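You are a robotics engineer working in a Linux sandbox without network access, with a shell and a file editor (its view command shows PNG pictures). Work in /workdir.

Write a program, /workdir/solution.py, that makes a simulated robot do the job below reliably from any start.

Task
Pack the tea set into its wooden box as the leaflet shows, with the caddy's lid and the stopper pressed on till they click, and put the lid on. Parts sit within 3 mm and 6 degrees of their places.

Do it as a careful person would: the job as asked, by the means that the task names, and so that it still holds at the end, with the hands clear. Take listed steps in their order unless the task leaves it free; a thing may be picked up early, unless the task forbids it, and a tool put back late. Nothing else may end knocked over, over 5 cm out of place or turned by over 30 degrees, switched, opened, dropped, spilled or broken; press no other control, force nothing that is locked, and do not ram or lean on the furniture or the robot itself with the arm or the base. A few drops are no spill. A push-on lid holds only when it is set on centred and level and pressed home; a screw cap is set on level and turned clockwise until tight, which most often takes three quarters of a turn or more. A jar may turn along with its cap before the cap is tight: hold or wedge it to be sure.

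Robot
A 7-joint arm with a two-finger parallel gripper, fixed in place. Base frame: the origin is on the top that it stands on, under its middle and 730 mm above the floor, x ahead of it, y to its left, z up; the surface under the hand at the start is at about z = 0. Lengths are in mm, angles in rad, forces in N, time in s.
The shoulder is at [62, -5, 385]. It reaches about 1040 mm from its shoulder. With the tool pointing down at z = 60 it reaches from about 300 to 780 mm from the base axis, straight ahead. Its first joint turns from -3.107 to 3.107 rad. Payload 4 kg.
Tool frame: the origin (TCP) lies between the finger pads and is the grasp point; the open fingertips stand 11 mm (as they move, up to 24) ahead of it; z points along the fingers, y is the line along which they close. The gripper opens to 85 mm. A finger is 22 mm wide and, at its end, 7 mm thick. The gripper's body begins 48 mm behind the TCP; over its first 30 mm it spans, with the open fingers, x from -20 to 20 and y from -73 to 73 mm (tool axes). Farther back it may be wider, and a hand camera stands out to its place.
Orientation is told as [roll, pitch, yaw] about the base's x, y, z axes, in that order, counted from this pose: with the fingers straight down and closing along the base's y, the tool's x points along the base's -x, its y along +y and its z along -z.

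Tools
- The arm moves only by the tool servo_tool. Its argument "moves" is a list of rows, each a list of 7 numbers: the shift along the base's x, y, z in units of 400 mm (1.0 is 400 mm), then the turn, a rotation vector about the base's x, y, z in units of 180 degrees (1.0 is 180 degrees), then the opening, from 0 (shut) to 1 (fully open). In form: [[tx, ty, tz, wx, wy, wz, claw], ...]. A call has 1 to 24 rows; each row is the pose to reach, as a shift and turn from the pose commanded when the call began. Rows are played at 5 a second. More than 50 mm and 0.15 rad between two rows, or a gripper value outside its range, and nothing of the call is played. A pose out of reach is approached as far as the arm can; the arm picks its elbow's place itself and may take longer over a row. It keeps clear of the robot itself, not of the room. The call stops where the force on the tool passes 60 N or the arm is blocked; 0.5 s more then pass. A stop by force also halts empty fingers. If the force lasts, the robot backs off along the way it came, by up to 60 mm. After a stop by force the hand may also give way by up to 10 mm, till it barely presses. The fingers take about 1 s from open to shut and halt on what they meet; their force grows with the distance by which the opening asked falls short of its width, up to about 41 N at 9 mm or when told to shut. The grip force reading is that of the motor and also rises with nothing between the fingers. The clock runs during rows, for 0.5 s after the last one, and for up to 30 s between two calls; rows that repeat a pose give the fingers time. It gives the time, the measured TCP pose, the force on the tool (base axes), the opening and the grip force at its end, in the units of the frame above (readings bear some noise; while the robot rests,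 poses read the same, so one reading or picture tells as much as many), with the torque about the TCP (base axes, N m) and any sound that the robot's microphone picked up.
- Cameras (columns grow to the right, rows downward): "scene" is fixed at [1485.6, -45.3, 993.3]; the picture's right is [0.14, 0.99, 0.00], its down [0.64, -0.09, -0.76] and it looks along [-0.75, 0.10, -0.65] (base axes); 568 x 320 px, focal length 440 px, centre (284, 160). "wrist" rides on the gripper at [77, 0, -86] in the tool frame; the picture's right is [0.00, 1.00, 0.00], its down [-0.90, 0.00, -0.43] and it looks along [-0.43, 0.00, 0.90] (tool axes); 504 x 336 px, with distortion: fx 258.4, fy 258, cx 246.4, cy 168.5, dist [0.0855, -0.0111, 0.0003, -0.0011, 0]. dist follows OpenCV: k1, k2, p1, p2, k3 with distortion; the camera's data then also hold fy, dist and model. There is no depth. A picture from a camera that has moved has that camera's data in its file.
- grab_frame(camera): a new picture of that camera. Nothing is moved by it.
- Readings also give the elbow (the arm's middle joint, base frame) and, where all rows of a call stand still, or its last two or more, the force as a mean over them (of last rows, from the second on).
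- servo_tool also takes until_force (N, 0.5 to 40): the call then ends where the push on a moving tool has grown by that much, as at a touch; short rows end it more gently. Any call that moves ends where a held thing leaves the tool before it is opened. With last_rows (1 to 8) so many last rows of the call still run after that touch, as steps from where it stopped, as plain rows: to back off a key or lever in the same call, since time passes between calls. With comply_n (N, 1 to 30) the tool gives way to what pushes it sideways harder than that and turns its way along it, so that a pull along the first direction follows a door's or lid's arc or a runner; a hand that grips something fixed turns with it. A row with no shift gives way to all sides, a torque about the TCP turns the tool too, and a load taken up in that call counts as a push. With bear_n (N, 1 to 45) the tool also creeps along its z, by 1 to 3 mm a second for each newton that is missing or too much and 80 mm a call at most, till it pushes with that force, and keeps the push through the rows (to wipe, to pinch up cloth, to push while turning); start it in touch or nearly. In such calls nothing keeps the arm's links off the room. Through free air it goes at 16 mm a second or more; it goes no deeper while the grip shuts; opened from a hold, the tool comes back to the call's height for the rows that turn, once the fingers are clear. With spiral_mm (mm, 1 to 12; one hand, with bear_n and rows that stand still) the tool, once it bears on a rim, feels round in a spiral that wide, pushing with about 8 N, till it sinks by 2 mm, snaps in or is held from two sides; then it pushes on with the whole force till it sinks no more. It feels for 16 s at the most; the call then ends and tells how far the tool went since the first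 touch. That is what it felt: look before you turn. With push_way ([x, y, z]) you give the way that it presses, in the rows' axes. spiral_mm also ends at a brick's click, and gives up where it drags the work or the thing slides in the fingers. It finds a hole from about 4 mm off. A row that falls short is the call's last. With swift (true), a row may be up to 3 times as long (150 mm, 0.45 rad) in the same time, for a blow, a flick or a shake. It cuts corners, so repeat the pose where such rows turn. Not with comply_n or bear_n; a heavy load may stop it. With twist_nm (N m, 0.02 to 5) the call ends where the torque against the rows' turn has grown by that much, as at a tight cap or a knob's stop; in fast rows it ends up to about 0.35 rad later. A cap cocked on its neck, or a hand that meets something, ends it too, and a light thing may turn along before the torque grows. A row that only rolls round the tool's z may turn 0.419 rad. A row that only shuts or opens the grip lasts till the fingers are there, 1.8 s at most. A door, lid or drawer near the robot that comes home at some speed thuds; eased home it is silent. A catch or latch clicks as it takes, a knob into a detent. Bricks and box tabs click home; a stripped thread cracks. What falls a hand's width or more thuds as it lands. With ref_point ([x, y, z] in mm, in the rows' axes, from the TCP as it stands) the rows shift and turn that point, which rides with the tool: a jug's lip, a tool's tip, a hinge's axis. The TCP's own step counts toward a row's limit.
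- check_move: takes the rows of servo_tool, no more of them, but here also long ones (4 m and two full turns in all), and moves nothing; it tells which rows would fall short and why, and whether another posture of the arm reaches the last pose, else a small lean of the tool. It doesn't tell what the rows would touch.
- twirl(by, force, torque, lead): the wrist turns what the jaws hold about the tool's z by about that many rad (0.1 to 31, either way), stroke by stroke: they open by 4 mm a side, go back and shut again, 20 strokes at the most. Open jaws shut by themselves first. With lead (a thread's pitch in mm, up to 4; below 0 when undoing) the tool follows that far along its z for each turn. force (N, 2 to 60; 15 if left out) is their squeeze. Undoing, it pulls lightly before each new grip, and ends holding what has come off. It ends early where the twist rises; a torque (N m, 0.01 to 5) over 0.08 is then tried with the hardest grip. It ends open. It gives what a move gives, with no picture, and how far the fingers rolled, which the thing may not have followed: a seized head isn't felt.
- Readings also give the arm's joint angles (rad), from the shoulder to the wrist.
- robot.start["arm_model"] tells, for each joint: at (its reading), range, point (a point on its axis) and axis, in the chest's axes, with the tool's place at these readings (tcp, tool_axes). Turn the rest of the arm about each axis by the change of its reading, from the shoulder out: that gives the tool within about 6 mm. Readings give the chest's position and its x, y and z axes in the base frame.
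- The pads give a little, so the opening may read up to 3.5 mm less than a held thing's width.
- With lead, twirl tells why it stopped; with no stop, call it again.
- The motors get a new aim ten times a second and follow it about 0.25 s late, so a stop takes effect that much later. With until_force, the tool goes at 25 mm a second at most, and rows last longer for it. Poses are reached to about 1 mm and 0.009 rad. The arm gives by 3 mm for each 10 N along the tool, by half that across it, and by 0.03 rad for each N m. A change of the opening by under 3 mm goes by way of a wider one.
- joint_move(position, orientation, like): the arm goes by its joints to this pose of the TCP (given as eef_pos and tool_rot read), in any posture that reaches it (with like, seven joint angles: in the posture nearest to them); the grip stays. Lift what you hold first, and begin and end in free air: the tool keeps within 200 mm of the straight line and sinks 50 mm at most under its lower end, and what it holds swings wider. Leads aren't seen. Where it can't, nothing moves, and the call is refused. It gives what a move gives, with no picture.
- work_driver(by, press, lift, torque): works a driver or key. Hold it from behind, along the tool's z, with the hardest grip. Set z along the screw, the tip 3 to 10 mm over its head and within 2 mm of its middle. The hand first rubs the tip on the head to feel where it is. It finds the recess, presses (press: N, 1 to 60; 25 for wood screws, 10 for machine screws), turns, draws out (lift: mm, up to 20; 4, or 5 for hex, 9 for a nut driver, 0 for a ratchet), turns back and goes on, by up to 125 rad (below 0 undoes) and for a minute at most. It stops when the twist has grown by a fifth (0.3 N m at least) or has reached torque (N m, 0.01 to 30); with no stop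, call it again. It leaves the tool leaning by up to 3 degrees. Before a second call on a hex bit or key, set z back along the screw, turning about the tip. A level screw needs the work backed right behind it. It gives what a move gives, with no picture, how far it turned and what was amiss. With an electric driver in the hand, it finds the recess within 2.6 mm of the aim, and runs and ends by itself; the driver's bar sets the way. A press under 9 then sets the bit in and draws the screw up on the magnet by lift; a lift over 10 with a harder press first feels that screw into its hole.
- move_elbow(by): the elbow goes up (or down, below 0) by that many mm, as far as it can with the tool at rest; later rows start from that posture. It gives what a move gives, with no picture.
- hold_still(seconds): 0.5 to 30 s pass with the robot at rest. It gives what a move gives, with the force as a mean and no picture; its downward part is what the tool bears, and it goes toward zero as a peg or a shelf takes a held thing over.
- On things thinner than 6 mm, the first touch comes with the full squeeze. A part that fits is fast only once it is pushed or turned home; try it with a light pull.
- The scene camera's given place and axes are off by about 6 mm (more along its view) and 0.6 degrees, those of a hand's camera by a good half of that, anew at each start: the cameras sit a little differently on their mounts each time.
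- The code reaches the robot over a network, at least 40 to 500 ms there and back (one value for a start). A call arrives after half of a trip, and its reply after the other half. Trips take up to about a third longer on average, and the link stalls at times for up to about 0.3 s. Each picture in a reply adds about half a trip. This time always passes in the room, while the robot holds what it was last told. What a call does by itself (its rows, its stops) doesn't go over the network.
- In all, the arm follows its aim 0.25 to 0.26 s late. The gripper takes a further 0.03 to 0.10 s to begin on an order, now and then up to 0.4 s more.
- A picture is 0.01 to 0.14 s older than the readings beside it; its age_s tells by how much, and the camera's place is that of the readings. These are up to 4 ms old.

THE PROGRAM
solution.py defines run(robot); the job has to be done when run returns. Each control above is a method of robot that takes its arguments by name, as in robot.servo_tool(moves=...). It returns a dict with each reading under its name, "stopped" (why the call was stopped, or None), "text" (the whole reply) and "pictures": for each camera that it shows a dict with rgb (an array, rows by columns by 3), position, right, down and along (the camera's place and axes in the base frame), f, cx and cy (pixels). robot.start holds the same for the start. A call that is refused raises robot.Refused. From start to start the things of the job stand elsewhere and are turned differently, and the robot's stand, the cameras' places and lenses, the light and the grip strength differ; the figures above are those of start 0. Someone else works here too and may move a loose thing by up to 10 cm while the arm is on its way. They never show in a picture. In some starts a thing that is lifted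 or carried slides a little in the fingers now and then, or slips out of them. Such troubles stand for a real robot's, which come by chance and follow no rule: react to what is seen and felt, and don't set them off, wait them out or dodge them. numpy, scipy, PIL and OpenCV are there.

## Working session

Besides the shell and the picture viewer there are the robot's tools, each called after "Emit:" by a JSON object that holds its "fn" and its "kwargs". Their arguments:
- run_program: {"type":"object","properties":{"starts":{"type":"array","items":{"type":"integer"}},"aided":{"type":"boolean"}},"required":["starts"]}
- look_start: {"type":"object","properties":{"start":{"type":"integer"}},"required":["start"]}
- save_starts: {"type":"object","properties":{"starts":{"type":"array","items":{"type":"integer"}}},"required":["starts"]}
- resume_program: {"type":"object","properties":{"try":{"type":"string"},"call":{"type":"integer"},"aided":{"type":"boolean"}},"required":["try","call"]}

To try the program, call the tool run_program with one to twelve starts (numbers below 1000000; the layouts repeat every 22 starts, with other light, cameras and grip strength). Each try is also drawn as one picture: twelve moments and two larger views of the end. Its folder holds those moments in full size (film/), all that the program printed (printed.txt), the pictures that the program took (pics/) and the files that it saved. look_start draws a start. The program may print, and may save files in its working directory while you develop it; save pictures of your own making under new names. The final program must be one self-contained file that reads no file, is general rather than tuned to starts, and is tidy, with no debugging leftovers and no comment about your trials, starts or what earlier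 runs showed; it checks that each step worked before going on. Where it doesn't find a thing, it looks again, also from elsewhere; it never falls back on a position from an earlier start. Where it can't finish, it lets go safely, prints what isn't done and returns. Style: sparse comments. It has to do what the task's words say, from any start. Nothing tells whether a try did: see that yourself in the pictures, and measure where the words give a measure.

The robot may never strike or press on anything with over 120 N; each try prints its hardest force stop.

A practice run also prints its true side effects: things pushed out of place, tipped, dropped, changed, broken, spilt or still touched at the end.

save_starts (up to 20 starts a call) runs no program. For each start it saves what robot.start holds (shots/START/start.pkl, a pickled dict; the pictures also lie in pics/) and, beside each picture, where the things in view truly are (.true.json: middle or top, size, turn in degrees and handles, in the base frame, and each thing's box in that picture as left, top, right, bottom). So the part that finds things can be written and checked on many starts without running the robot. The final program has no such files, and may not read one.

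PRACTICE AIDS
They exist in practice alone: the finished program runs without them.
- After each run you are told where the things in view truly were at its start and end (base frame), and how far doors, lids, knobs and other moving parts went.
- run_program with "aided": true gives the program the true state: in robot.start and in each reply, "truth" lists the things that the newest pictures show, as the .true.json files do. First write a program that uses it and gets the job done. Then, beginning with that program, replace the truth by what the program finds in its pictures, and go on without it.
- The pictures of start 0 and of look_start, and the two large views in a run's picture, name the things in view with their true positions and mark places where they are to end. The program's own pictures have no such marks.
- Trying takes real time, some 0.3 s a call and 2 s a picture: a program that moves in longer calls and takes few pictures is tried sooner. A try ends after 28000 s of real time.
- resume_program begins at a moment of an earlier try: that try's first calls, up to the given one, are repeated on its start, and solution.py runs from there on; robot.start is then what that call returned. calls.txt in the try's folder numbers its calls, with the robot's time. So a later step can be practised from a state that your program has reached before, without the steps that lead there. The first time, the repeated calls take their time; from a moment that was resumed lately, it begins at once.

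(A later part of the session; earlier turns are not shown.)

```bash
cd /workdir; cat src/h_pack.py
```

```text
# ---------------------------------------------------------------- the job

# A part, the thing that it goes on, its place there, how deep it sinks in, and how far short of that it may first stop.
Step = namedtuple("Step", "part base place sinks short")


def well(part):
    return Step(part, BOX, (*Box.WELLS[part.name][:2], Box.FLOOR), Box.LINING - Box.FLOOR, 4.5)


STEPS = [well(BOWL), Step(CADDY, BOWL, (0, 0, 13), 5, 9.0), Step(CADDY_LID, CADDY, (0, 0, 34), 8, 5.0),
         well(NAPKIN), well(GOURD), Step(STOPPER, GOURD, (0, 0, 55), 8, 4.5),
         well(TUBE), Step(WHISK, TUBE, (0, 0, 4), 54, 20.0),
         Step(TRAY, BOX, (0, 0, Box.LEDGE), Box.RIM - Box.LEDGE, 8.0),
         Step(SCOOP, TRAY, (-0.5, InnerTray.RESTS, InnerTray.NOTCH), 4, 2.6),
         Step(INCENSE, TRAY, (0, InnerTray.RING, InnerTray.FLOOR), 4, 2.0),
         Step(LID, BOX, (0, 0, Box.RIM - BoxLid.PLUG), BoxLid.PLUG, 1.8)]
STEP_OF = {step.part: step for step in STEPS}
CLICKING = (CADDY_LID, STOPPER)
# Parts with so much play in their places that the hand has to centre them.
LOOSE = (WHISK, SCOOP)
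# How far the large parts may shift and swivel in the fingers, in the tool's axes: the range to search, the usual size.
LARGE = {BOWL: ((8, 0, 7, 0, 0.15, 0), (3, 1, 3, 0.03, 0.05, 0.01)),
         TRAY: ((0, 0, 8, 0, 0.05, 0), (3, 1, 3, 1e-3, 0.05, 3e-4)),
         LID: ((0, 0, 8, 0, 0.05, 0.1), (1.5, 1, 3, 1e-3, 0.03, 0.05))}
LARGEST_SLIDE = 3.5
PECKS = [(far * np.cos(angle * PI / 3), far * np.sin(angle * PI / 3))
         for far, angles in ((0, (0,)), (1.4, (0, 3, 1, 4, 2, 5)), (0, (0,)), (2.8, (0.5, 3.5, 1.5)), (0, (0,)),
                             (2.8, (4.5, 2.5, 5.5)), (0, (0,)))
         for angle in angles]


class Packer(Lookout):
    def __init__(self, robot):
        super().__init__(robot)
        self.origin = self.mark = None
        self.shunned, self.vouched = [], []
        self.slides = self.attempt = 0

    def place(self, step):
        """Where the part belongs, going by the box alone."""
        base = self.poses[BOX] if step.base is BOX else self.place(STEP_OF[step.base])
        return base @ shift(*step.place)

    def goal(self, step):
        """The part's place, drawn toward where the thing that it goes on was seen."""
        place, base = self.place(step), self.poses[step.base]
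        if not step.base.spins:
            return base @ shift(*step.place)
        return shift(*0.6 * (base[:2, 3] - place[:2, 3])) @ place

    def gripping(self):
        return 0.45 * HOLDS[self.held].width < self.arm.width < HOLDS[self.held].width + 4

    def in_fingers(self, view):
        pose, support = fit([view], self.held, view.tool @ self.in_hand, (3, 1, 2, 1e-3, 1e-3, 1e-3), view.tool)
        return (inverse(view.tool) @ pose)[:3, 3], support

    def watch(self):
        """A picture, which tells how a large part sits in the fingers now and whether a small one has slid."""
        view = self.arm.look()
        if not self.gripping():
            raise Trouble(f"the {self.held.name} slipped out")
        if self.held in LARGE:
            pose, support = seek([view], self.held, view.tool @ self.in_hand, *LARGE[self.held], view.tool)
            log("  watch", step_between(view.tool @ self.in_hand, pose) * (1, 1, 1, 57.3, 57.3, 57.3), support)
            slid = support < 0.5
            if not slid:
                self.in_hand = inverse(view.tool) @ pose
        else:
            place, support = self.in_fingers(view)
            sight = unit(apply(self.in_hand, self.held.height * 0.7 * UP) - MOUNT[:3, 3])
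            drift = norm(np.cross(place - self.mark[0], sight))
            log("  watch", place - self.mark[0], drift, support, self.mark[1], self.arm.width)
            slid = (drift > 2.0 and self.slides < 2) or support < 0.55 * self.mark[1]
        self.keep([view], self.held, view.tool @ self.in_hand, "hand")
        if slid and self.slides < 4:
            self.slides += 1
            raise Trouble(f"the {self.held.name} slid in the fingers")
        return view

    def approach(self, part, grip):
        """Brings the open fingers round the part, looking at it and its neighbours on the way down."""
        arm = self.arm
        self.rise(Box.RIM + 25)
        arm.opening = HOLDS[part].width + 2 * grip.gap
        self.travel(within_reach(raised(grip.start, 80)))
        for height in (28, 0):
            view = arm.look()
            pose, support = fit([view], part, self.poses[part], STANDING)
            log("  seen", step_between(self.poses[part], pose)[:3], support)
            self.keep([view], part, pose, "hover")
            shown = self.scene.hidden(apply(pose, part.points), view.eye, (part,)).mean() < 0.4
            if shown and (support < 0.35 or norm(step_between(self.poses[part], pose)[:2]) > 3.5):
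                raise Trouble(f"the {part.name} is no longer where it was")
            self.check_neighbours(part, [view])
            goal = raised(grip.start, height)
            if arm.feel(goal, 10 if height else 4):
                if not height and arm.pose[2, 3] < goal[2, 3] + 1.5:
                    return
                self.shunned.append(grip)
                raise Trouble(f"the hand touched something beside the {part.name}")
            arm.settle(goal, 0.8, tries=3)

    def check_neighbours(self, part, views):
        """Looks up the things around the part that have been moved."""
        for shape in self.missing(views, self.poses[part][:3, 3], [part] + self.vouched):
            self.vouched.append(shape)
            self.locate(shape)
            raise Trouble(f"the {shape.name} had to be found anew")

    def grasp(self, part, grip):
        arm = self.arm
        if grip.merit < -9:
            raise Trouble(f"the hand has no room to take the {part.name}")
        log("grip", part.name, grip.merit, grip.gap, np.degrees([heading_of(grip.start), heading_of(grip.end), np.arccos(-grip.start[2, 2])]))
        self.approach(part, grip)
        arm.set_opening(0)
        view = arm.look()
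        pose, across = self.poses[part], view.tool[:3, 1]
        pose = shift(*across * (across @ (view.tool - grip.start)[:3, 3])) @ pose
        if part is BOWL:
            pose, _ = seek([view], part, pose, (14, 14, 0, 0, 0, 0), STANDING)
        elif not part.spins:
            pose, _ = fit([view], part, pose, STANDING)
        log("  gripped", arm.width, arm.reading["finger_force"], step_between(self.poses[part], pose)[[0, 1, 5]] * (1, 1, 57.3))
        self.keep([view], part, pose, "gripped")
        del self.poses[part]
        self.held, self.in_hand, self.origin = part, inverse(view.tool) @ pose, pose
        if not self.gripping():
            self.release(pose)
            raise Trouble(f"the fingers missed the {part.name}")
        self.mark = self.in_fingers(view)

    def pick(self, part, grip):
        self.grasp(part, grip)
        self.arm.follow([raised(self.arm.aim, 16)], slowest=4)
        self.watch()

    def hand_for(self, goal, like):
        """The hand's pose that has the held part at the goal; a round part is spun to keep the hand like that."""
        pose = goal @ inverse(self.in_hand)
        if self.held.spins:
            towards = rotvec(inverse(goal) @ like @ self.in_hand)
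            for _ in range(4):
                goal = goal @ turn(z=towards[2] if norm(towards) < 3 else 1.5)
                towards = rotvec(inverse(goal) @ like @ self.in_hand)
            pose = goal @ inverse(self.in_hand)
        return pose

    def release(self, pose):
        part, arm = self.held, self.arm
        arm.set_opening(max(arm.width, HOLDS[part].width) + 6)
        self.held = None
        self.scene.put(part, pose)
        arm.follow([raised(arm.aim, 12), within_reach(raised(arm.aim, 45), 2)], slowest=4)

    def set_down(self, goal, like):
        """Puts the held part down in the open."""
        target = self.hand_for(goal, like)
        away = step_between(self.arm.aim, target)
        if norm(away[:2]) > 8 or away[2] < -25 or norm(away[3:]) > 0.1:
            self.travel(within_reach(raised(target, 22), 2))
            self.arm.settle(raised(target, 22), 1.0, tries=2)
        self.arm.feel(raised(target, -6), 2)
        self.release(goal)

    def set_aside(self, part, grip):
        self.pick(part, grip)
        self.set_down(grip.goal, grip.end)
        self.shunned = []
        self.locate(part)

    def set_upright(self, part):
        """Turns a part up by quarter turns, putting it down on the utensil tray in between."""
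        for _ in range(5):
            stance = stance_of(self.poses[part])
            if stance == 0:
                return
            spots = self.scene.open_spots(part)
            grip = self.scene.choose_grip(part, spots, self.shunned) if stance == 1 else NO_GRIP
            if grip.merit < 1:
                lying = self.scene.choose_grip(part, self.scene.handy_lies(part, spots), self.shunned)
                grip = max(grip, lying, key=lambda grip: grip.merit)
            self.set_aside(part, grip)
        raise Trouble(f"the {part.name} does not stand up")

    def prepare(self, part, goals):
        """Gives a grip that takes the part to its place; a part that is hemmed in is first moved into the open.

        So is a stopper that did not go in, since only there it shows for sure which way up it is.
        """
        self.set_upright(part)
        grip = self.scene.choose_grip(part, goals, self.shunned)
        doubtful = part is STOPPER and self.scene.over(BOX, self.poses[part][:3, 3])
        if doubtful or (part.spins and grip.merit < -1.5):
            aside = self.scene.choose_grip(part, self.scene.open_spots(part), self.shunned)
            if doubtful or aside.merit > grip.merit + 1:
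                self.set_aside(part, aside)
                self.set_upright(part)
                grip = self.scene.choose_grip(part, goals)
        return grip

    def hover(self, step, end):
        """Takes the part over its place, which is looked at anew; gives the hand's pose at the place."""
        end, sure = inverse(self.poses[BOX]) @ end, step.part in (TRAY, LID)
        for _ in range(4):
            goal, box = self.goal(step), self.poses[BOX]
            self.travel(within_reach(raised(self.hand_for(goal, box @ end), max(Box.RIM + 25 - goal[2, 3], 40))))
            view = self.masked(self.watch())
            if sure or self.box_stays(view):
                return self.hand_for(self.goal(step), self.poses[BOX] @ end)
            self.locate(BOX)
            sure = norm(step_between(box, self.poses[BOX])[:2]) < 2.5
        raise Trouble("the box is not where it was")

    def box_stays(self, view):
        pose, support = fit([self.unpacked(BOX, view)], BOX, self.poses[BOX], STANDING)
        log("  box", step_between(self.poses[BOX], pose)[[0, 1, 5]] * (1, 1, 57.3), support)
        self.keep([view], BOX, pose, "box")
        if support < 0.7 or norm(step_between(self.poses[BOX], pose)[:2]) > 2.5:
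            return False
        self.scene.put(BOX, pose)
        return True

    def seat(self, step, target):
        """Lowers the part until it bears; where it stops on an edge, tries beside that spot.

        A part that has slid down in the fingers stops short too, but clearly below the edge.
        """
        arm, clear = self.arm, step.sinks + 9
        arm.follow([raised(target, arm.aim[2, 3] - target[2, 3])])
        if arm.feel(raised(target, clear + 3), 12):
            raise Trouble(f"the {step.part.name} met something on the way down")
        edge = 0.0
        for number, offset in enumerate(PECKS):
            if number < 2 or step.part in LARGE:
                self.watch()
                target = self.hand_for(self.goal(step), target)
            aim = shift(*offset) @ target
            arm.settle(raised(aim, clear), 0.4, 0.005)
            if not arm.feel(raised(aim, -7), 2):
                break
            short = arm.pose[2, 3] - target[2, 3]
            log("  touch", np.round(offset, 1), step_between(target, arm.pose) * (1, 1, 1, 57.3, 57.3, 57.3), arm.clicked)
            edge = max(edge, short)
            if short < step.short or short < min(step.short + LARGEST_SLIDE, edge - 0.65 * step.sinks):
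                if step.part in LOOSE and norm(step_between(aim, arm.pose)[:2]) > 1.1:
                    arm.settle(raised(aim, short + 1.5), 0.6, tries=3)
                    arm.feel(raised(arm.aim, -4), 2)
                    log("  trimmed", step_between(aim, arm.pose)[:3])
                return
            arm.follow([raised(arm.aim, max(2.0, clear - short))], slowest=4)
        raise Trouble(f"the {step.part.name} does not go into its place")

    def push(self, lowest):
        """Presses down bit by bit until a click, a firm stop or that height, then eases off."""
        arm = self.arm
        for _ in range(12):
            clicked = arm.clicked
            arm.play([raised(arm.aim, -1.5)] * 2)
            log("  push", arm.pose[2, 3] - lowest, arm.force, arm.clicked)
            if clicked or arm.force[2] > 27 or not lowest < arm.pose[2, 3] < arm.aim[2, 3] + 12:
                break
        arm.play([arm.pose] * 2)

    def press_with_tips(self, part, like):
        """Presses the released part home with the shut fingertips."""
        arm = self.arm
        arm.set_opening(0)
        tips = apply(like, block_points((-11, -7, tip_ahead(0)), (11, 7, tip_ahead(0)), 11))
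        top = apply(self.poses[part], part.height * UP)
        target = shift(*(top - tips[tips[:, 2] < tips[:, 2].min() + 1].mean(0))) @ like
        arm.settle(raised(target, 14), 1.0)
        arm.feel(raised(target, -5), 2)
        self.push(target[2, 3] - 5)
        arm.clicked |= self.attempt > 2 and abs(arm.pose[2, 3] - target[2, 3]) < 1.2
        arm.follow([raised(arm.aim, 40)], slowest=4)
        if not arm.clicked:
            raise Trouble(f"the {part.name} does not click home")

    def centre(self, step):
        """Slides the caddy by its lid to the middle of the bowl."""
        self.scene.put(step.base, self.goal(STEP_OF[step.base]))
        target = self.hand_for(self.goal(step), self.arm.aim)
        self.arm.settle(raised(target, self.arm.pose[2, 3] - target[2, 3]), 0.5)
        self.release(self.goal(step))

    def sits(self, step):
        part = step.part
        off = step_between(self.place(step), self.poses[part])
        log("placed", part.name, off * (1, 1, 1, 57.3, 57.3, 57.3), self.arm.clicked)
        return (norm(off[:2]) < (3.0 if part is SCOOP else 2.6) and abs(off[2]) < 4.2
                and norm(off[3:5] if part.spins else off[3:]) < 0.09 and (self.arm.clicked or part not in CLICKING))

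    def confirm(self, step):
        """Looks at the part in its place."""
        part = step.part
        views = self.views_of(part)
        if part is not LID and self.track(BOX, views) < 0.65:
            self.locate(BOX)
        self.scene.put(part, self.goal(step))
        support = self.track(part, views, 4)
        pose, support = loosened(views, part, self.poses[part], support)
        self.scene.put(part, pose)
        if support < 0.4 or not self.sits(step):
            raise Trouble(f"the {part.name} does not sit in its place")

    def pack(self, step):
        part, arm = step.part, self.arm
        self.check_neighbours(part, self.locate(part))
        if self.attempt and self.sits(step):
            return
        if part is CADDY_LID and arm.clicked and norm(step_between(self.place(step), self.poses[part])[:3]) < 12:
            self.grasp(part, self.scene.choose_grip(part, [self.poses[part]], self.shunned))
            self.centre(step)
            return self.confirm(step)
        goal = self.goal(step)
        grip = self.prepare(part, [goal, goal @ turn(z=PI)] if part is LID else [goal])
        self.pick(part, grip)
        if grip.goal is not goal:
            self.in_hand, self.origin = self.in_hand @ turn(z=PI), self.origin @ turn(z=PI)
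        target = self.hover(step, grip.end)
        self.seat(step, target)
        if part in CLICKING:
            self.push(target[2, 3] - 3)
        if part is CADDY_LID and arm.clicked:
            self.centre(step)
        else:
            self.release(self.goal(step))
        if part in CLICKING and not arm.clicked:
            self.press_with_tips(part, target)
        self.confirm(step)

    def let_go(self):
        """Puts back what the hand holds, or notes where it fell."""
        part, arm = self.held, self.arm
        if part is None:
            return
        goal = self.goal(STEP_OF[part])
        home = goal if part in CLICKING and arm.clicked else self.origin
        for _ in range(3):
            try:
                if self.held and self.gripping():
                    self.set_down(home, arm.aim if home is goal else home @ inverse(self.in_hand))
            except Trouble as trouble:
                print(f"While putting it back, {trouble}.")
        if self.held and self.gripping():
            arm.feel(raised(arm.aim, -arm.aim[2, 3]), 8)
            self.release(arm.aim @ self.in_hand)
        if self.held:
            pose, self.held = arm.aim @ self.in_hand, None
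            below = [place[2, 3] for place in (home, goal) if norm((place - pose)[:2, 3]) < 15]
            self.scene.put(part, raised(pose, (below or [self.scene.rest(part, pose[:3, 3])])[0] - pose[2, 3]))

    def run(self):
        self.unfold()
        self.survey()
        for _ in range(2):
            if not all(shape in self.poses for shape in MARKS if shape is not LID_TRAY):
                self.survey()
        self.calibrate()
        for step in STEPS:
            self.carry_out(step)

    def carry_out(self, step):
        self.shunned, self.vouched, self.slides, self.arm.clicked = [], [], 0, False
        for self.attempt in range(8):
            try:
                if self.attempt or step.part in (TRAY, LID):
                    self.locate(BOX)
                self.pack(step)
            except Trouble as trouble:
                print(f"Trying again: {trouble}.")
                self.let_go()
                if self.overdue():
                    break
            else:
                self.scene.packed[step.part] = inverse(self.poses[BOX]) @ self.poses[step.part]
                return
        raise Trouble(f"the {step.part.name} could not be packed")


def run(robot):
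    packer = Packer(robot)
    try:
        packer.run()
    except Trouble as trouble:
        print(f"Giving up: {trouble}.")
    try:
        packer.let_go()
        packer.rise(250)
    except Trouble as trouble:
        print(f"While drawing back, {trouble}.")
    left = [step.part.name for step in STEPS if step.part not in packer.scene.packed]
    print(f"Not done: {', '.join(left)}." if left else "The tea set is packed and the lid is on.")
```

```bash
cd /workdir; cat src/f_plan.py src/g_look.py
```

```text
# ---------------------------------------------------------------- grips and routes

class Hold:
    """Where the pads take a part: on a band of heights, no lower than floor, off its axis by offset."""

    def __init__(self, width, band, floor, tilts, liked, offset=0.0):
        self.width, self.band, self.floor, self.offset = width, band, floor, offset
        self.tilts, self.liked = np.radians(tilts), np.radians(liked)


HOLDS = {
    BOWL: Hold(4.0, (46, 62), 42, range(0, 36, 5), 10, offset=48.5),
    CADDY: Hold(52.0, (20, 31), 21, range(0, 36, 5), 15),
    CADDY_LID: Hold(52.0, (0, 12), 1.5, range(0, 36, 5), 10),
    NAPKIN: Hold(30.0, (20, 45), 26, range(15, 41, 5), 25),
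    GOURD: Hold(32.0, (44, 52), 37, range(20, 46, 5), 30),
    STOPPER: Hold(19.0, (8, 20), 8.5, range(15, 46, 5), 25),
    TUBE: Hold(42.0, (20, 58), 36, range(20, 46, 5), 30),
    WHISK: Hold(18.0, (60, 85), 63, range(15, 41, 5), 25),
    INCENSE: Hold(40.0, (0, 12.5), 4.5, range(-15, 36, 5), 10),
    TRAY: Hold(11.8, (3, 25), 9.5, range(0, 21, 5), 5),
    SCOOP: Hold(8.0, (0, 3), -4, range(0, 21, 5), 5),
    LID: Hold(27.6, (13, 29), 14.5, range(0, 21, 5), 0),
}
# Outside the box, and to turn a part over, the hand may come at these tilts and nearly down to the table.
FREE_TILTS = np.radians([-125, -120, -115, -90, -70, -35, -30, -25, -15, 0, 15, 30, 45, 55, 60, 65,
                         90, 110, 145, 150, 155])
FREE_FLOOR = 1.5
# The hand's pose at the part and at its goal, the part's pose there, and the room beside each pad.
Grip = namedtuple("Grip", "merit start end goal gap")
NO_GRIP = Grip(-50.0, None, None, None, None)


def stance_of(pose):
    """0 for upright, 1 for lying, 2 for upside down."""
    return int(round(lean_of(pose) / (PI / 2)))


def middle_of(shape, pose):
    return apply(pose, shape.height / 2 * UP)


def lowest_of(shape, pose):
    return apply(pose, shape.points)[:, 2].min()


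def grip_for(part, tilt, ways_up, floor):
    """The hand's pose on the part, as deep as the floor allows in each of the part's stances."""
    hold = HOLDS[part]
    middle = np.mean(hold.band)
    side, depth = (grid.ravel() for grid in np.meshgrid(np.arange(-8, 8.1, 0.5), np.arange(1, 13.1, 0.5)))
    allowed = np.ones(len(side), bool)
    for stance in ways_up:
        height = apply(stances(part, np.eye(4))[stance][0], middle * UP)[2] if stance else middle
        slant = min(wrap(tilt + stance * PI / 2), wrap(tilt - stance * PI / 2), key=abs)
        allowed &= depth * np.cos(slant) + side * np.sin(slant) + 11 * abs(np.sin(slant)) <= height - floor
        allowed &= np.radians(-36) < slant < np.radians(66)
    along = np.linspace(*hold.band, 12)[:, None] - middle
    inside = np.minimum(11 - np.abs(side + along * np.sin(tilt)), depth + along * np.cos(tilt))
    worth = np.where(allowed, np.clip(inside, 0, 3).mean(0) + 0.002 * depth - 0.01 * np.abs(side), 0)
    best = np.argmax(worth)
    if worth[best] < 0.7:
        return None
    return shift(z=middle) @ hand(0, tilt) @ shift(-side[best], 0, depth[best] - tip_ahead(hold.width))


def dislike(start, gap, shunned):
    """The handicap of a grip for being like those that failed."""
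    steps = [(step_between(start, other.start), other.gap) for other in shunned]
    return min(10, sum(7 if gap >= other_gap and step[2] > -1.5 else 2.5
                       for step, other_gap in steps if norm(step[3:]) < 0.4))


def spun(part, pose):
    """The poses that look alike, as far as the hand can make use of them."""
    if not part.spins or stance_of(pose) != 1:
        spins = np.radians(range(0, 360, 10)) if part.spins else [0.0]
        return [pose @ turn(z=spin) for spin in spins]
    level = shift(*pose[:3, 3]) @ turn(z=np.arctan2(pose[1, 2], pose[0, 2])) @ turn(y=lean_of(pose))
    return [level @ turn(z=spin + roll) for spin in (0, PI) for roll in (0, -0.28, 0.28)]


class Scene:
    """Where the things stand, and how much room they leave."""

    def __init__(self):
        self.poses = {STAND: np.eye(4)}
        self.packed = {}

    def put(self, shape, pose):
        """Notes a pose; what is packed goes along with the box."""
        self.poses[shape] = pose
        if shape in self.packed:
            self.packed[shape] = inverse(self.poses[BOX]) @ pose
        if shape is BOX:
            self.poses.update({part: pose @ place for part, place in self.packed.items()})

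    def over(self, shape, point):
        if shape not in self.poses:
            return False
        return bool((np.abs(apply(inverse(self.poses[shape]), point)[:2]) < shape.points.max(0)[:2]).all())

    def floor(self, point):
        return RED_TRAY_FLOOR * (self.over(UTENSIL_TRAY, point) or self.over(LID_TRAY, point))

    def rest(self, shape, point):
        """The height at which the thing would stand there."""
        if shape not in HOLDS:
            return 0.0
        if self.over(BOX, point):
            if shape in self.poses and norm(middle_of(shape, self.poses[shape])[:2] - point[:2]) < 15:
                return lowest_of(shape, self.poses[shape])
            return Box.LEDGE + InnerTray.FLOOR if TRAY in self.packed else Box.LINING
        return self.floor(point) + SCOOP_RESTS * (shape is SCOOP and self.over(UTENSIL_TRAY, point))

    def clearance(self, points, without=(), enough=30.0):
        """The distance from the points to the nearest thing, the table and the trays' floors aside."""
        least = enough
        for shape, pose in self.poses.items():
            if shape not in without:
                local = apply(inverse(pose), points)
                local = local[block_distance(local, shape.points.min(0), shape.points.max(0)) < least]
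                if len(local):
                    least = min(least, shape.distance(local).min())
        return least

    def hidden(self, points, eye, without):
        rays = points[:, None] + np.arange(6, 300, 8)[:, None] * unit(eye - points)[:, None]
        return np.any([(shape.distance(apply(inverse(pose), rays)) < 1).any(1)
                       for shape, pose in self.poses.items() if shape not in without], axis=0)

    def beyond_walls(self, points, tcp):
        """How far the points reach past the box's walls, seen from the side that the TCP is on."""
        if BOX not in self.poses:
            return 0.0
        local = apply(inverse(self.poses[BOX]), points)
        inward = (np.array([116, 81]) - np.abs(local[:, :2])).min(1)
        return max(0.0, np.minimum(-inward if self.over(BOX, tcp) else inward, Box.RIM - local[:, 2]).max())

    def merit(self, pose, points, without, enough):
        """How well the hand can come straight down to this pose: its room in mm, less a little for awkwardness."""
        reach = reach_margin(pose)
        placed = apply(pose, points)
        heights = placed[:, 2] - self.floor(pose[:3, 3])
        if (reach < 2 or pose[2, 2] > -0.3 or heights.min() < 0.5 or heights[points[:, 2] < -70].min() < 17
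                or self.beyond_walls(placed, pose[:3, 3]) > 0.5):
            return -50.0
        room = enough
        for height in (0, 12, 30, 55, 90):
            room = min(room, self.clearance(placed + height * UP, without, enough))
            if room < -3:
                break
        joints = postures(pose)[0]
        awkward = max(0, 30 - reach) / 15 + 4 * max(0, 0.5 - wrist_room(joints), cramp(joints) / 2)
        awkward += 0.2 * abs(joints[6] + joints[4])
        return min(room, 3 * room) - awkward - 2 * abs(pose[2, 1])

    def grips(self, part, goals, gap, spare, shunned):
        """For each tilt and side of the hand, the best way to take the part to one of the goals."""
        hold, source = HOLDS[part], self.poses[part]
        ways_up = {stance_of(source), stance_of(goals[0])}
        free = any(ways_up) or not (self.over(BOX, source[:3, 3]) or self.over(BOX, goals[0][:3, 3]))
        taking, leaving = hand_points(hold.width + 2 * gap), hand_points(hold.width + 5)
        if part.spins:
            sides = [shift(y=y) for y in {-hold.offset, hold.offset}]
        else:
            sides = [turn(z=spin) for spin in np.arange(0, 2 * PI, PI / 2 if part is LID else PI)]
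        for tilt in FREE_TILTS if free else hold.tilts:
            grip = grip_for(part, tilt, ways_up, (FREE_FLOOR if free else hold.floor) + spare)
            for side in sides if grip is not None else ():
                starts = [pose @ side @ grip for pose in spun(part, source)]
                here = [self.merit(start, taking, (part,), 12.0) - 2 - dislike(start, gap, shunned) for start in starts]
                if max(here) > -12:
                    ends = [(pose @ side @ grip, goal) for goal in goals for pose in spun(part, goal)]
                    there = [self.merit(end, leaving, (part,), 8.0) for end, _ in ends]
                    merit = min(max(here), max(there)) + 0.1 * (max(here) + max(there))
                    merit -= 0 if any(ways_up) else 6 * abs(tilt - hold.liked)
                    yield Grip(merit, starts[np.argmax(here)], *ends[np.argmax(there)], gap)

    def choose_grip(self, part, goals, shunned=()):
        """The best grip; in tight places the fingers open less and stay higher."""
        best = NO_GRIP
        for handicap, (gap, spare) in enumerate(((7, 0), (4, 0), (4, 2.5), (3, 4), (3, 4.8), (3, 5.6))):
            for grip in self.grips(part, goals, gap, spare, shunned):
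                if grip.merit - 0.7 * handicap > best.merit:
                    best = grip._replace(merit=grip.merit - 0.7 * handicap)
            if best.merit > 0:
                break
        return best

    def open_spots(self, part):
        """The places on the utensil tray with the most room around them, within easy reach."""
        spots = apply(self.poses[UTENSIL_TRAY], block_points((-90, -120, RED_TRAY_FLOOR), (90, 80, RED_TRAY_FLOOR), 30))
        room = [self.clearance(spot + np.outer((15, 50, 100), UP), (part, UTENSIL_TRAY), 120)
                - abs(norm(spot[:2] - SHOULDER[:2]) - 520) / 4 - 5 * (45 - self.clearance(spot[None], (part,), 45))
                for spot in spots]
        return [shift(*spots[i]) for i in np.argsort(room)[-3:]]

    def handy_lies(self, part, spots):
        """Those ways for a part to lie at the spots from which the hand can best stand it up."""
        points = hand_points(HOLDS[part].width + 14)
        grips = [grip for grip in (grip_for(part, tilt, {0, 1}, FREE_FLOOR) for tilt in FREE_TILTS) if grip is not None]
        lies = []
        for spot in spots:
            poses = stances(part, spot)[1]
            merits = np.array([max(self.merit(other @ grip, points, (part,), 12.0)
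                                   for grip in grips for other in spun(part, pose)[::3]) for pose in poses])
            lies += zip(np.min([np.roll(merits, k) for k in (-1, 0, 1)], 0), poses)
        lies.sort(key=lambda lie: -lie[0])
        return [pose for merit, pose in lies[:12] if merit > lies[0][0] - 2]

    def vantages(self, target, distance, count, points, without, close=False, headings=range(-90, 91, 30)):
        """Poses of the hand that show the target from unlike sides, none behind another thing; close ones slant."""
        lowest, steepness, spread = (50, 0.8, 1.2) if close else (Box.RIM + 25, 1.0, 0.5)
        choices = []
        for heading in np.radians(headings):
            for tilt in (-0.2, 0.0, 0.2, 0.45, 0.8, 1.05):
                pose = aimed_at(target, distance, bearing_of(target) + heading, tilt)
                sight, joints = (pose @ MOUNT)[:3, 2], postures(pose)[0]
                if (pose[2, 3] > lowest and reach_margin(pose) > 10 and cramp(joints) < 0.2 and joints[1] > 0.2
                        and self.clearance(apply(pose, points)) > 20):
                    room = self.clearance(target - np.arange(30, distance, 6)[:, None] * sight, without, 16)
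                    awkward = 0.1 * abs(heading) + 2 * max(0, joints[0] - 1.1)
                    choices.append((pose, sight, room / 10 - 3 * abs(sight[2] + steepness) - awkward))
        if len(choices) < 2 * count and distance < 600:
            return self.vantages(target, distance + 30, count, points, without, close, headings)
        chosen = []

        def worth(choice):
            apart = [min(spread, norm(choice[1] - other[1])) for other in chosen] or [0]
            return choice[2] + 3 * min(apart) + max(apart)

        while choices and len(chosen) < count:
            chosen.append(max(choices, key=worth))
        return [pose for pose, _, _ in chosen]

    def room_along(self, path, points):
        return min(self.clearance(apply(pose, points)) for pose in path)

    def way_up(self, pose, height, points):
        """A path up to the height: straight if it can, else out from under what overhangs."""
        ways = []
        wanted = min(12.0, self.clearance(apply(pose, points))) - 1
        asides = [(0, 0)] + [(far * np.cos(a), far * np.sin(a)) for far in (40, 80) for a in np.arange(8) * PI / 4]
        for aside in asides:
            for first in (22.0, 0.0):
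                low = raised(pose, min(first, height - pose[2, 3]))
                out = shift(*aside) @ low
                path = straight(pose, low) + straight(low, out) + straight(out, raised(out, height - out[2, 3]))
                path = [within_reach(p, min(6.0, reach_margin(pose))) for p in path]
                ways.append((self.room_along(path, points), path))
                if ways[-1][0] >= (wanted if any(aside) else min(wanted, 2.0)):
                    return path
        return max(ways, key=lambda way: way[0] - 0.5 * len(way[1]))[1]

    def routes(self, start, end, joints, points):
        """Paths over everything from start to end, the shortest first."""
        first = joints[4] + joints[6] + wrap(twist_of(start) - joints[4] - joints[6])
        lasts = [last for last in twist_of(end) + 2 * PI * np.array([0, -1, 1]) if abs(last) < 3.9]
        hanging = max(pose[2, 3] - apply(pose, points)[:, 2].min() for pose in (start, end))
        lowest = max(min(start[2, 3], end[2, 3]), Box.RIM + 12 + hanging)
        for detour in (None, (False, False), (True, False), (False, True), (True, True)):
            for last in lasts:
                for height in np.arange(lowest, 520, 30):
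                    tops = [within_reach(raised(p, max(0, height - p[2, 3])), min(6.0, reach_margin(p)))
                            for p in (start, end)]
                    if self.room_along(crossing(*tops, (first, last), detour), points) < 18:
                        continue
                    up, down = (self.way_up(p, top[2, 3], points) for p, top in zip((start, end), tops))
                    across = crossing(up[-1], down[-1], (first, last), detour)
                    if self.room_along(across, points) >= 18:
                        yield up + across + down[-2::-1] + [end]
                        break

    def easiest_route(self, start, end, joints, points):
        """The route that strains the arm least beyond what its ends do, and by how much."""
        best, ends = (np.inf, None), (strain(joints), strain(postures(end)[0]))
        for path in self.routes(start, end, joints, points):
            strains = [[strain(posture) for posture in foresee(joints, path, lift)] for lift in (0.1, 1.0)]
            excess = np.max(strains - np.linspace(*ends, len(path)))
            if excess < best[0] - 0.15:
                best = excess, path
            if best[0] < 0.45:
                break
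        return best

    def joint_route(self, start, end, joints, points):
        """A path up, the postures that lead straight across by the joints, and a path down."""
        for height in np.arange(Box.RIM + 130, 520, 40):
            up, down = (self.way_up(pose, max(height, pose[2, 3]), points) for pose in (start, end))
            *_, first = foresee(joints, up, 0.0)
            *_, last = foresee(postures(end)[0], down, 1.0)
            line = np.linspace(first, last, int(np.abs(last - first).max() / 0.08) + 2)
            poses = [frames_at(posture)[7] for posture in line]
            if self.room_along(poses, points) >= 30 and min(apply(pose, points)[:, 2].min() for pose in poses) > 100:
                return up, line, down[::-1] + [end]
        raise Trouble("the arm finds no way there")


# ---------------------------------------------------------------- looking about

PATIENCE = 3000.0
STANDING = (3, 3, 0.01, 1e-3, 1e-3, 0.05)
LEANING = (4, 4, 5, 0.1, 0.1, 0.05)
# Rings of pictures round the base: how far out they aim, the hand's tilt, the camera's distance, the bearings.
SWEEPS = [[(330, 0.3, 460, range(-112, 81, 32)), (660, 0.55, 460, range(80, -101, -20))],
          [(280, 0.5, 540, range(-96, 81, 32)), (520, 0.1, 470, range(70, -111, -20)),
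           (780, 0.8, 460, range(-90, 71, 20))]]


def loosened(views, shape, pose, support, close=False):
    """The pose with its support, or one at another height or lean if the pictures clearly prefer that.

    A small part's lean shows well only in close, slanting views.
    """
    other, better = seek(views, shape, pose, (3, 3, 9, 0, 0, 0), LEANING, spacing=2.0)
    other, better = max((other, better), fit(views, shape, pose, LEANING, reaches=(8, 6, 4, 2.5, 1.5, 1.5)),
                        key=lambda result: result[1])
    log("  loosened", shape.name, pose[:3, 3], support, other[:3, 3], np.degrees(lean_of(other)), better)
    unclear = shape.radius < 40 and not close and lean_of(other) > 0.04
    return (other, better) if better > support + (0.22 if unclear else 0.12) else (pose, support)


def log(*words):
    pass


class Lookout:
    """Moves the hand about and keeps the scene up to date with what its camera sees."""

    def __init__(self, robot):
        self.arm = Arm(robot)
        self.scene = Scene()
        self.poses = self.scene.poses
        self.held = self.in_hand = self.table = None
        self.sweeps = 0

    def overdue(self):
        return self.arm.reading["time_s"] > PATIENCE

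    def load(self):
        """The points of the hand and of what it holds, in the tool frame."""
        points = hand_points(max(self.arm.width, self.arm.opening))
        return np.vstack([points, apply(self.in_hand, self.held.points)]) if self.held else points

    def rise(self, height):
        self.arm.follow(self.scene.way_up(self.arm.aim, max(height, self.arm.aim[2, 3]), self.load()), slowest=4)

    def travel(self, goal):
        arm = self.arm
        excess, path = self.scene.easiest_route(arm.aim, goal, arm.joints, self.load())
        log("route", excess, len(path or ()), arm.joints, postures(goal)[0])
        if excess < (1.1 if self.held else 0.8) and arm.can_follow(path) and arm.cruise(path):
            if self.held or strain(arm.joints) < strain(postures(goal)[0]) + 0.8:
                return
        self.travel_by_joints(goal)

    def travel_by_joints(self, goal):
        """Slower than a route, but it ends in the easiest posture, whatever the arm's is now."""
        log("by joints", self.arm.joints)
        up, line, down = self.scene.joint_route(self.arm.aim, goal, self.arm.joints, self.load())
        self.arm.follow(up, slowest=4)
        self.arm.move_by_joints(line)
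        self.arm.follow(down)

    def unfold(self):
        """Brings the arm, high over the table, into the posture that the routes count on."""
        self.rise(390)
        bearing = np.clip(bearing_of(self.arm.aim[:3, 3]), -1.3, 1.3)
        self.travel_by_joints(shift(SHOULDER[0]) @ turn(z=bearing) @ shift(500, 0, 390) @ hand(0, 0.3))

    def masked(self, view):
        return view.without([apply(view.tool @ self.in_hand, self.held.points)] if self.held else [])

    def views_from(self, poses):
        """Pictures from those of the poses that the hand gets to."""
        views = []
        for pose in poses:
            try:
                self.travel(pose)
            except Trouble:
                if self.held:
                    raise
                continue
            if not self.held and self.arm.opening < FULL_OPENING and pose[2, 3] > Box.RIM:
                self.arm.set_opening(FULL_OPENING)
            views.append(self.masked(self.arm.look()))
        if not views:
            raise Trouble("the hand gets to no place to look from")
        return views

    def views_of(self, shape, count=2, close=False):
        pose = self.poses[shape]
        target = apply(pose, 0.6 * shape.height * UP)
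        distance = 150 if close else 220 + shape.radius * 0.7
        points = self.load() if self.held else hand_points(FULL_OPENING)
        return self.views_from(self.scene.vantages(target, distance, count, points, (shape,), close))

    def survey(self):
        """Looks over the whole table for the things whose places are not known."""
        if self.overdue():
            raise Trouble("the search takes too long")
        poses = [within_reach(aimed_at(apply(shift(SHOULDER[0]) @ turn(z=bearing), np.array([out, 0, 0])),
                                       distance, bearing, tilt), 15)
                 for out, tilt, distance, bearings in SWEEPS[self.sweeps % 2] for bearing in np.radians(bearings)]
        views = self.views_from(poses)
        self.sweeps += 1
        if self.table is None:
            self.table = table_hue(views)
        for shape in MARKS:
            if shape not in self.poses:
                level = 0.0 if shape not in HOLDS else 2 + SCOOP_RESTS * (shape is SCOOP)
                pose = self.recognise(shape, views, np.array([350, 0, level]), 950)
                if pose is not None and shape is BOX and self.sweeps == 1:
                    pose, self.arm.camera_error, _ = calibrate(views, pose)
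                if pose is not None:
                    self.scene.put(shape, pose)
            if shape in self.poses and not isinstance(shape, RedTray):
                views = [view.without([apply(self.poses[shape], shape.points)]) for view in views]
        if SCOOP in self.poses and UTENSIL_TRAY in self.poses:
            if apply(inverse(self.poses[UTENSIL_TRAY]), self.poses[SCOOP][:3, 3])[1] < 0:
                self.poses[UTENSIL_TRAY] = self.poses[UTENSIL_TRAY] @ turn(z=PI)
        for part in HOLDS:
            self.lay_flat(part)

    def lay_flat(self, part):
        """Puts a part that is noted as upright at the height of what it stands on."""
        pose = self.poses.get(part)
        if pose is not None and lean_of(pose) < 0.01:
            self.poses[part] = raised(pose, self.scene.rest(part, pose[:3, 3]) - pose[2, 3])

    def recognise(self, shape, views, centre, reach, least=0.75):
        """The pose of the shape near the centre, where no other thing stands; None if it is not seen."""
        found = find(shape, views, self.table, centre, reach, self.scene.rest)
        log("  find", shape.name, [(round(m, 2), *p[:2, 3].round().tolist()) for m, p in found[:3]])
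        for merit, pose in found:
            if merit < {LEAFLET: 0.95, LID_TRAY: 0.55}.get(shape, least):
                break
            if isinstance(shape, RedTray):
                free = not self.scene.floor(pose[:3, 3]) or self.scene.over(shape, pose[:3, 3])
            else:
                core = apply(pose, shape.points * 0.5 + (0, 0, shape.height / 4))
                free = (shape is BOX or norm(pose[:2, 3] - centre[:2]) < 15
                        or self.scene.clearance(core, (shape, UTENSIL_TRAY, LID_TRAY, STAND)) > 0)
            turned = shape is BOX and self.scene.packed and abs(wrap(yaw_of(pose) - self.box_yaw())) > PI / 2
            if free and not turned:
                return pose
        return None

    def box_yaw(self):
        part, place = next(iter(self.scene.packed.items()))
        return yaw_of(self.poses[part] @ inverse(place))

    def locate(self, shape):
        """Finds the thing near where it was last or, failing that, anywhere; gives close views of it."""
        for attempt in range(7):
            if shape not in self.poses:
                self.survey()
                continue
            self.lay_flat(shape)
            last = self.poses[shape]
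            views = self.views_of(shape, 2 + attempt % 2)
            least = 0.45 if shape in HOLDS and self.scene.over(BOX, last[:3, 3]) else 0.65
            if self.track(shape, views, least=least) < least:
                centre = np.append(last[:2, 3], self.scene.rest(shape, last[:3, 3]))
                pose = self.recognise(shape, views, centre, 130 + shape.radius, 0.45 if shape.spins else 0.75)
                if pose is None:
                    del self.poses[shape]
                    continue
                self.scene.put(shape, pose)
            if norm(self.poses[shape][:2, 3] - last[:2, 3]) < 30:
                if self.sharpen(shape, views):
                    return views
                if attempt % 3 == 2:
                    del self.poses[shape]
        raise Trouble(f"the {shape.name} is nowhere to be seen")

    def sharpen(self, shape, views):
        """Works out how the thing stands; tells whether the pictures bear it out."""
        if shape not in HOLDS:
            return self.track(shape, views) > 0.4
        pose, support = fit(views, shape, self.poses[shape], STANDING)
        self.keep(views, shape, pose, "locate")
        if shape is not STOPPER:
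            pose, support = loosened(views, shape, pose, support)
        if shape.spins and (shape is STOPPER or support < 0.55):
            self.scene.put(shape, pose)
            pose, support = self.examine(shape)
        if support > 0.45:
            self.scene.put(shape, pose)
        return support > 0.45

    def examine(self, part):
        """Tells from slanting views which way up a round part is; most likely it rests on what is known to be there."""
        views = self.views_of(part, 3, close=True)
        point = middle_of(part, self.poses[part])
        span, floor = 0.35 * part.height, self.scene.rest(part, point)
        resting = [max((seek(views, part, pose, (span, span, 0, 0, 0, 0.15 * (stance_of(pose) == 1)),
                             (3, 3, 0.3, 0.01, 0.01, 0.15), shift(*point[:2]), spacing=2.5)
                        for pose in poses), key=lambda result: result[1])
                   for poses in stances(part, shift(*point[:2], floor))]
        log("  stances", [round(b[1], 2) for b in resting])
        loose = [loosened(views, part, pose, support, close=True) for pose, support in resting]
        loose = [(pose, support - 0.12) for pose, support in loose
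                 if lowest_of(part, pose) > floor - 2 or self.scene.over(BOX, point)]
        best = max(resting + loose, key=lambda result: result[1] + 0.03 * (stance_of(result[0]) == 0))
        self.keep(views, part, best[0], "stance")
        return best

    def unpacked(self, shape, view):
        """The view with what is packed in the box or the inner tray masked."""
        return view.without([apply(self.poses[part], part.points) for part in self.scene.packed
                             if shape in (BOX, TRAY) and self.poses[part][2, 3] > self.poses[shape][2, 3] + 1])

    def track(self, shape, views, span=6, least=0.4):
        """Corrects a pose that may be a little off, if the pictures bear it out; tells how well they do."""
        pose, views = self.poses[shape], [self.unpacked(shape, view) for view in views]
        new, support = seek(views, shape, pose, (span, span, 0, 0, 0, 0), STANDING)
        log("  track", shape.name, step_between(pose, new)[[0, 1, 2, 5]] * (1, 1, 1, 57.3), support)
        self.keep(views, shape, new, "track")
        if support >= least:
            self.scene.put(shape, new)
        return support

    def missing(self, views, point, without):
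        """The loose things near the point that the pictures should show and do not."""
        gone = []
        for shape, pose in list(self.poses.items()):
            if shape is STAND or shape in without or shape in self.scene.packed:
                continue
            if shape.distance(apply(inverse(pose), point)) > 170 or max(v.share(shape, pose) for v in views) < 0.35:
                continue
            pose, _ = fit(views, shape, pose, STANDING)
            borne = []
            for view in views:
                points, offsets, weights, _ = edge_evidence(view, shape, pose, 2.0)
                if len(points):
                    shown = ~self.scene.hidden(points, view.eye, (shape,))
                    borne += list(((weights > 0) & (np.abs(offsets) < 1.2))[shown])
            log("    near", shape.name, len(borne), np.mean(borne or [0]), step_between(self.poses[shape], pose)[:2])
            if len(borne) >= 30 and np.mean(borne) < 0.4:
                gone.append(shape)
            elif len(borne) >= 60 and np.mean(borne) > 0.7 and len(views) > 1 and shape.spins:
                self.scene.put(shape, pose)
        return gone

    def calibrate(self):
        """Finds how the camera sits on the hand, from the box's known shape."""
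        for _ in range(3):
            views = self.locate(BOX)
            target = self.poses[BOX][:3, 3] + 70 * UP
            for headings in ((-105, -90, -75), (75, 90, 105)):
                views += self.views_from(self.scene.vantages(target, 270, 1, self.load(), (BOX,), headings=headings))
            box, error, support = calibrate(views, self.poses[BOX])
            log("calibrated", error[:3, 3], np.degrees(rotvec(error)), support)
            if support > 0.85:
                self.scene.put(BOX, box)
                self.arm.camera_error = error
                return

    def keep(self, *what):
        pass
```

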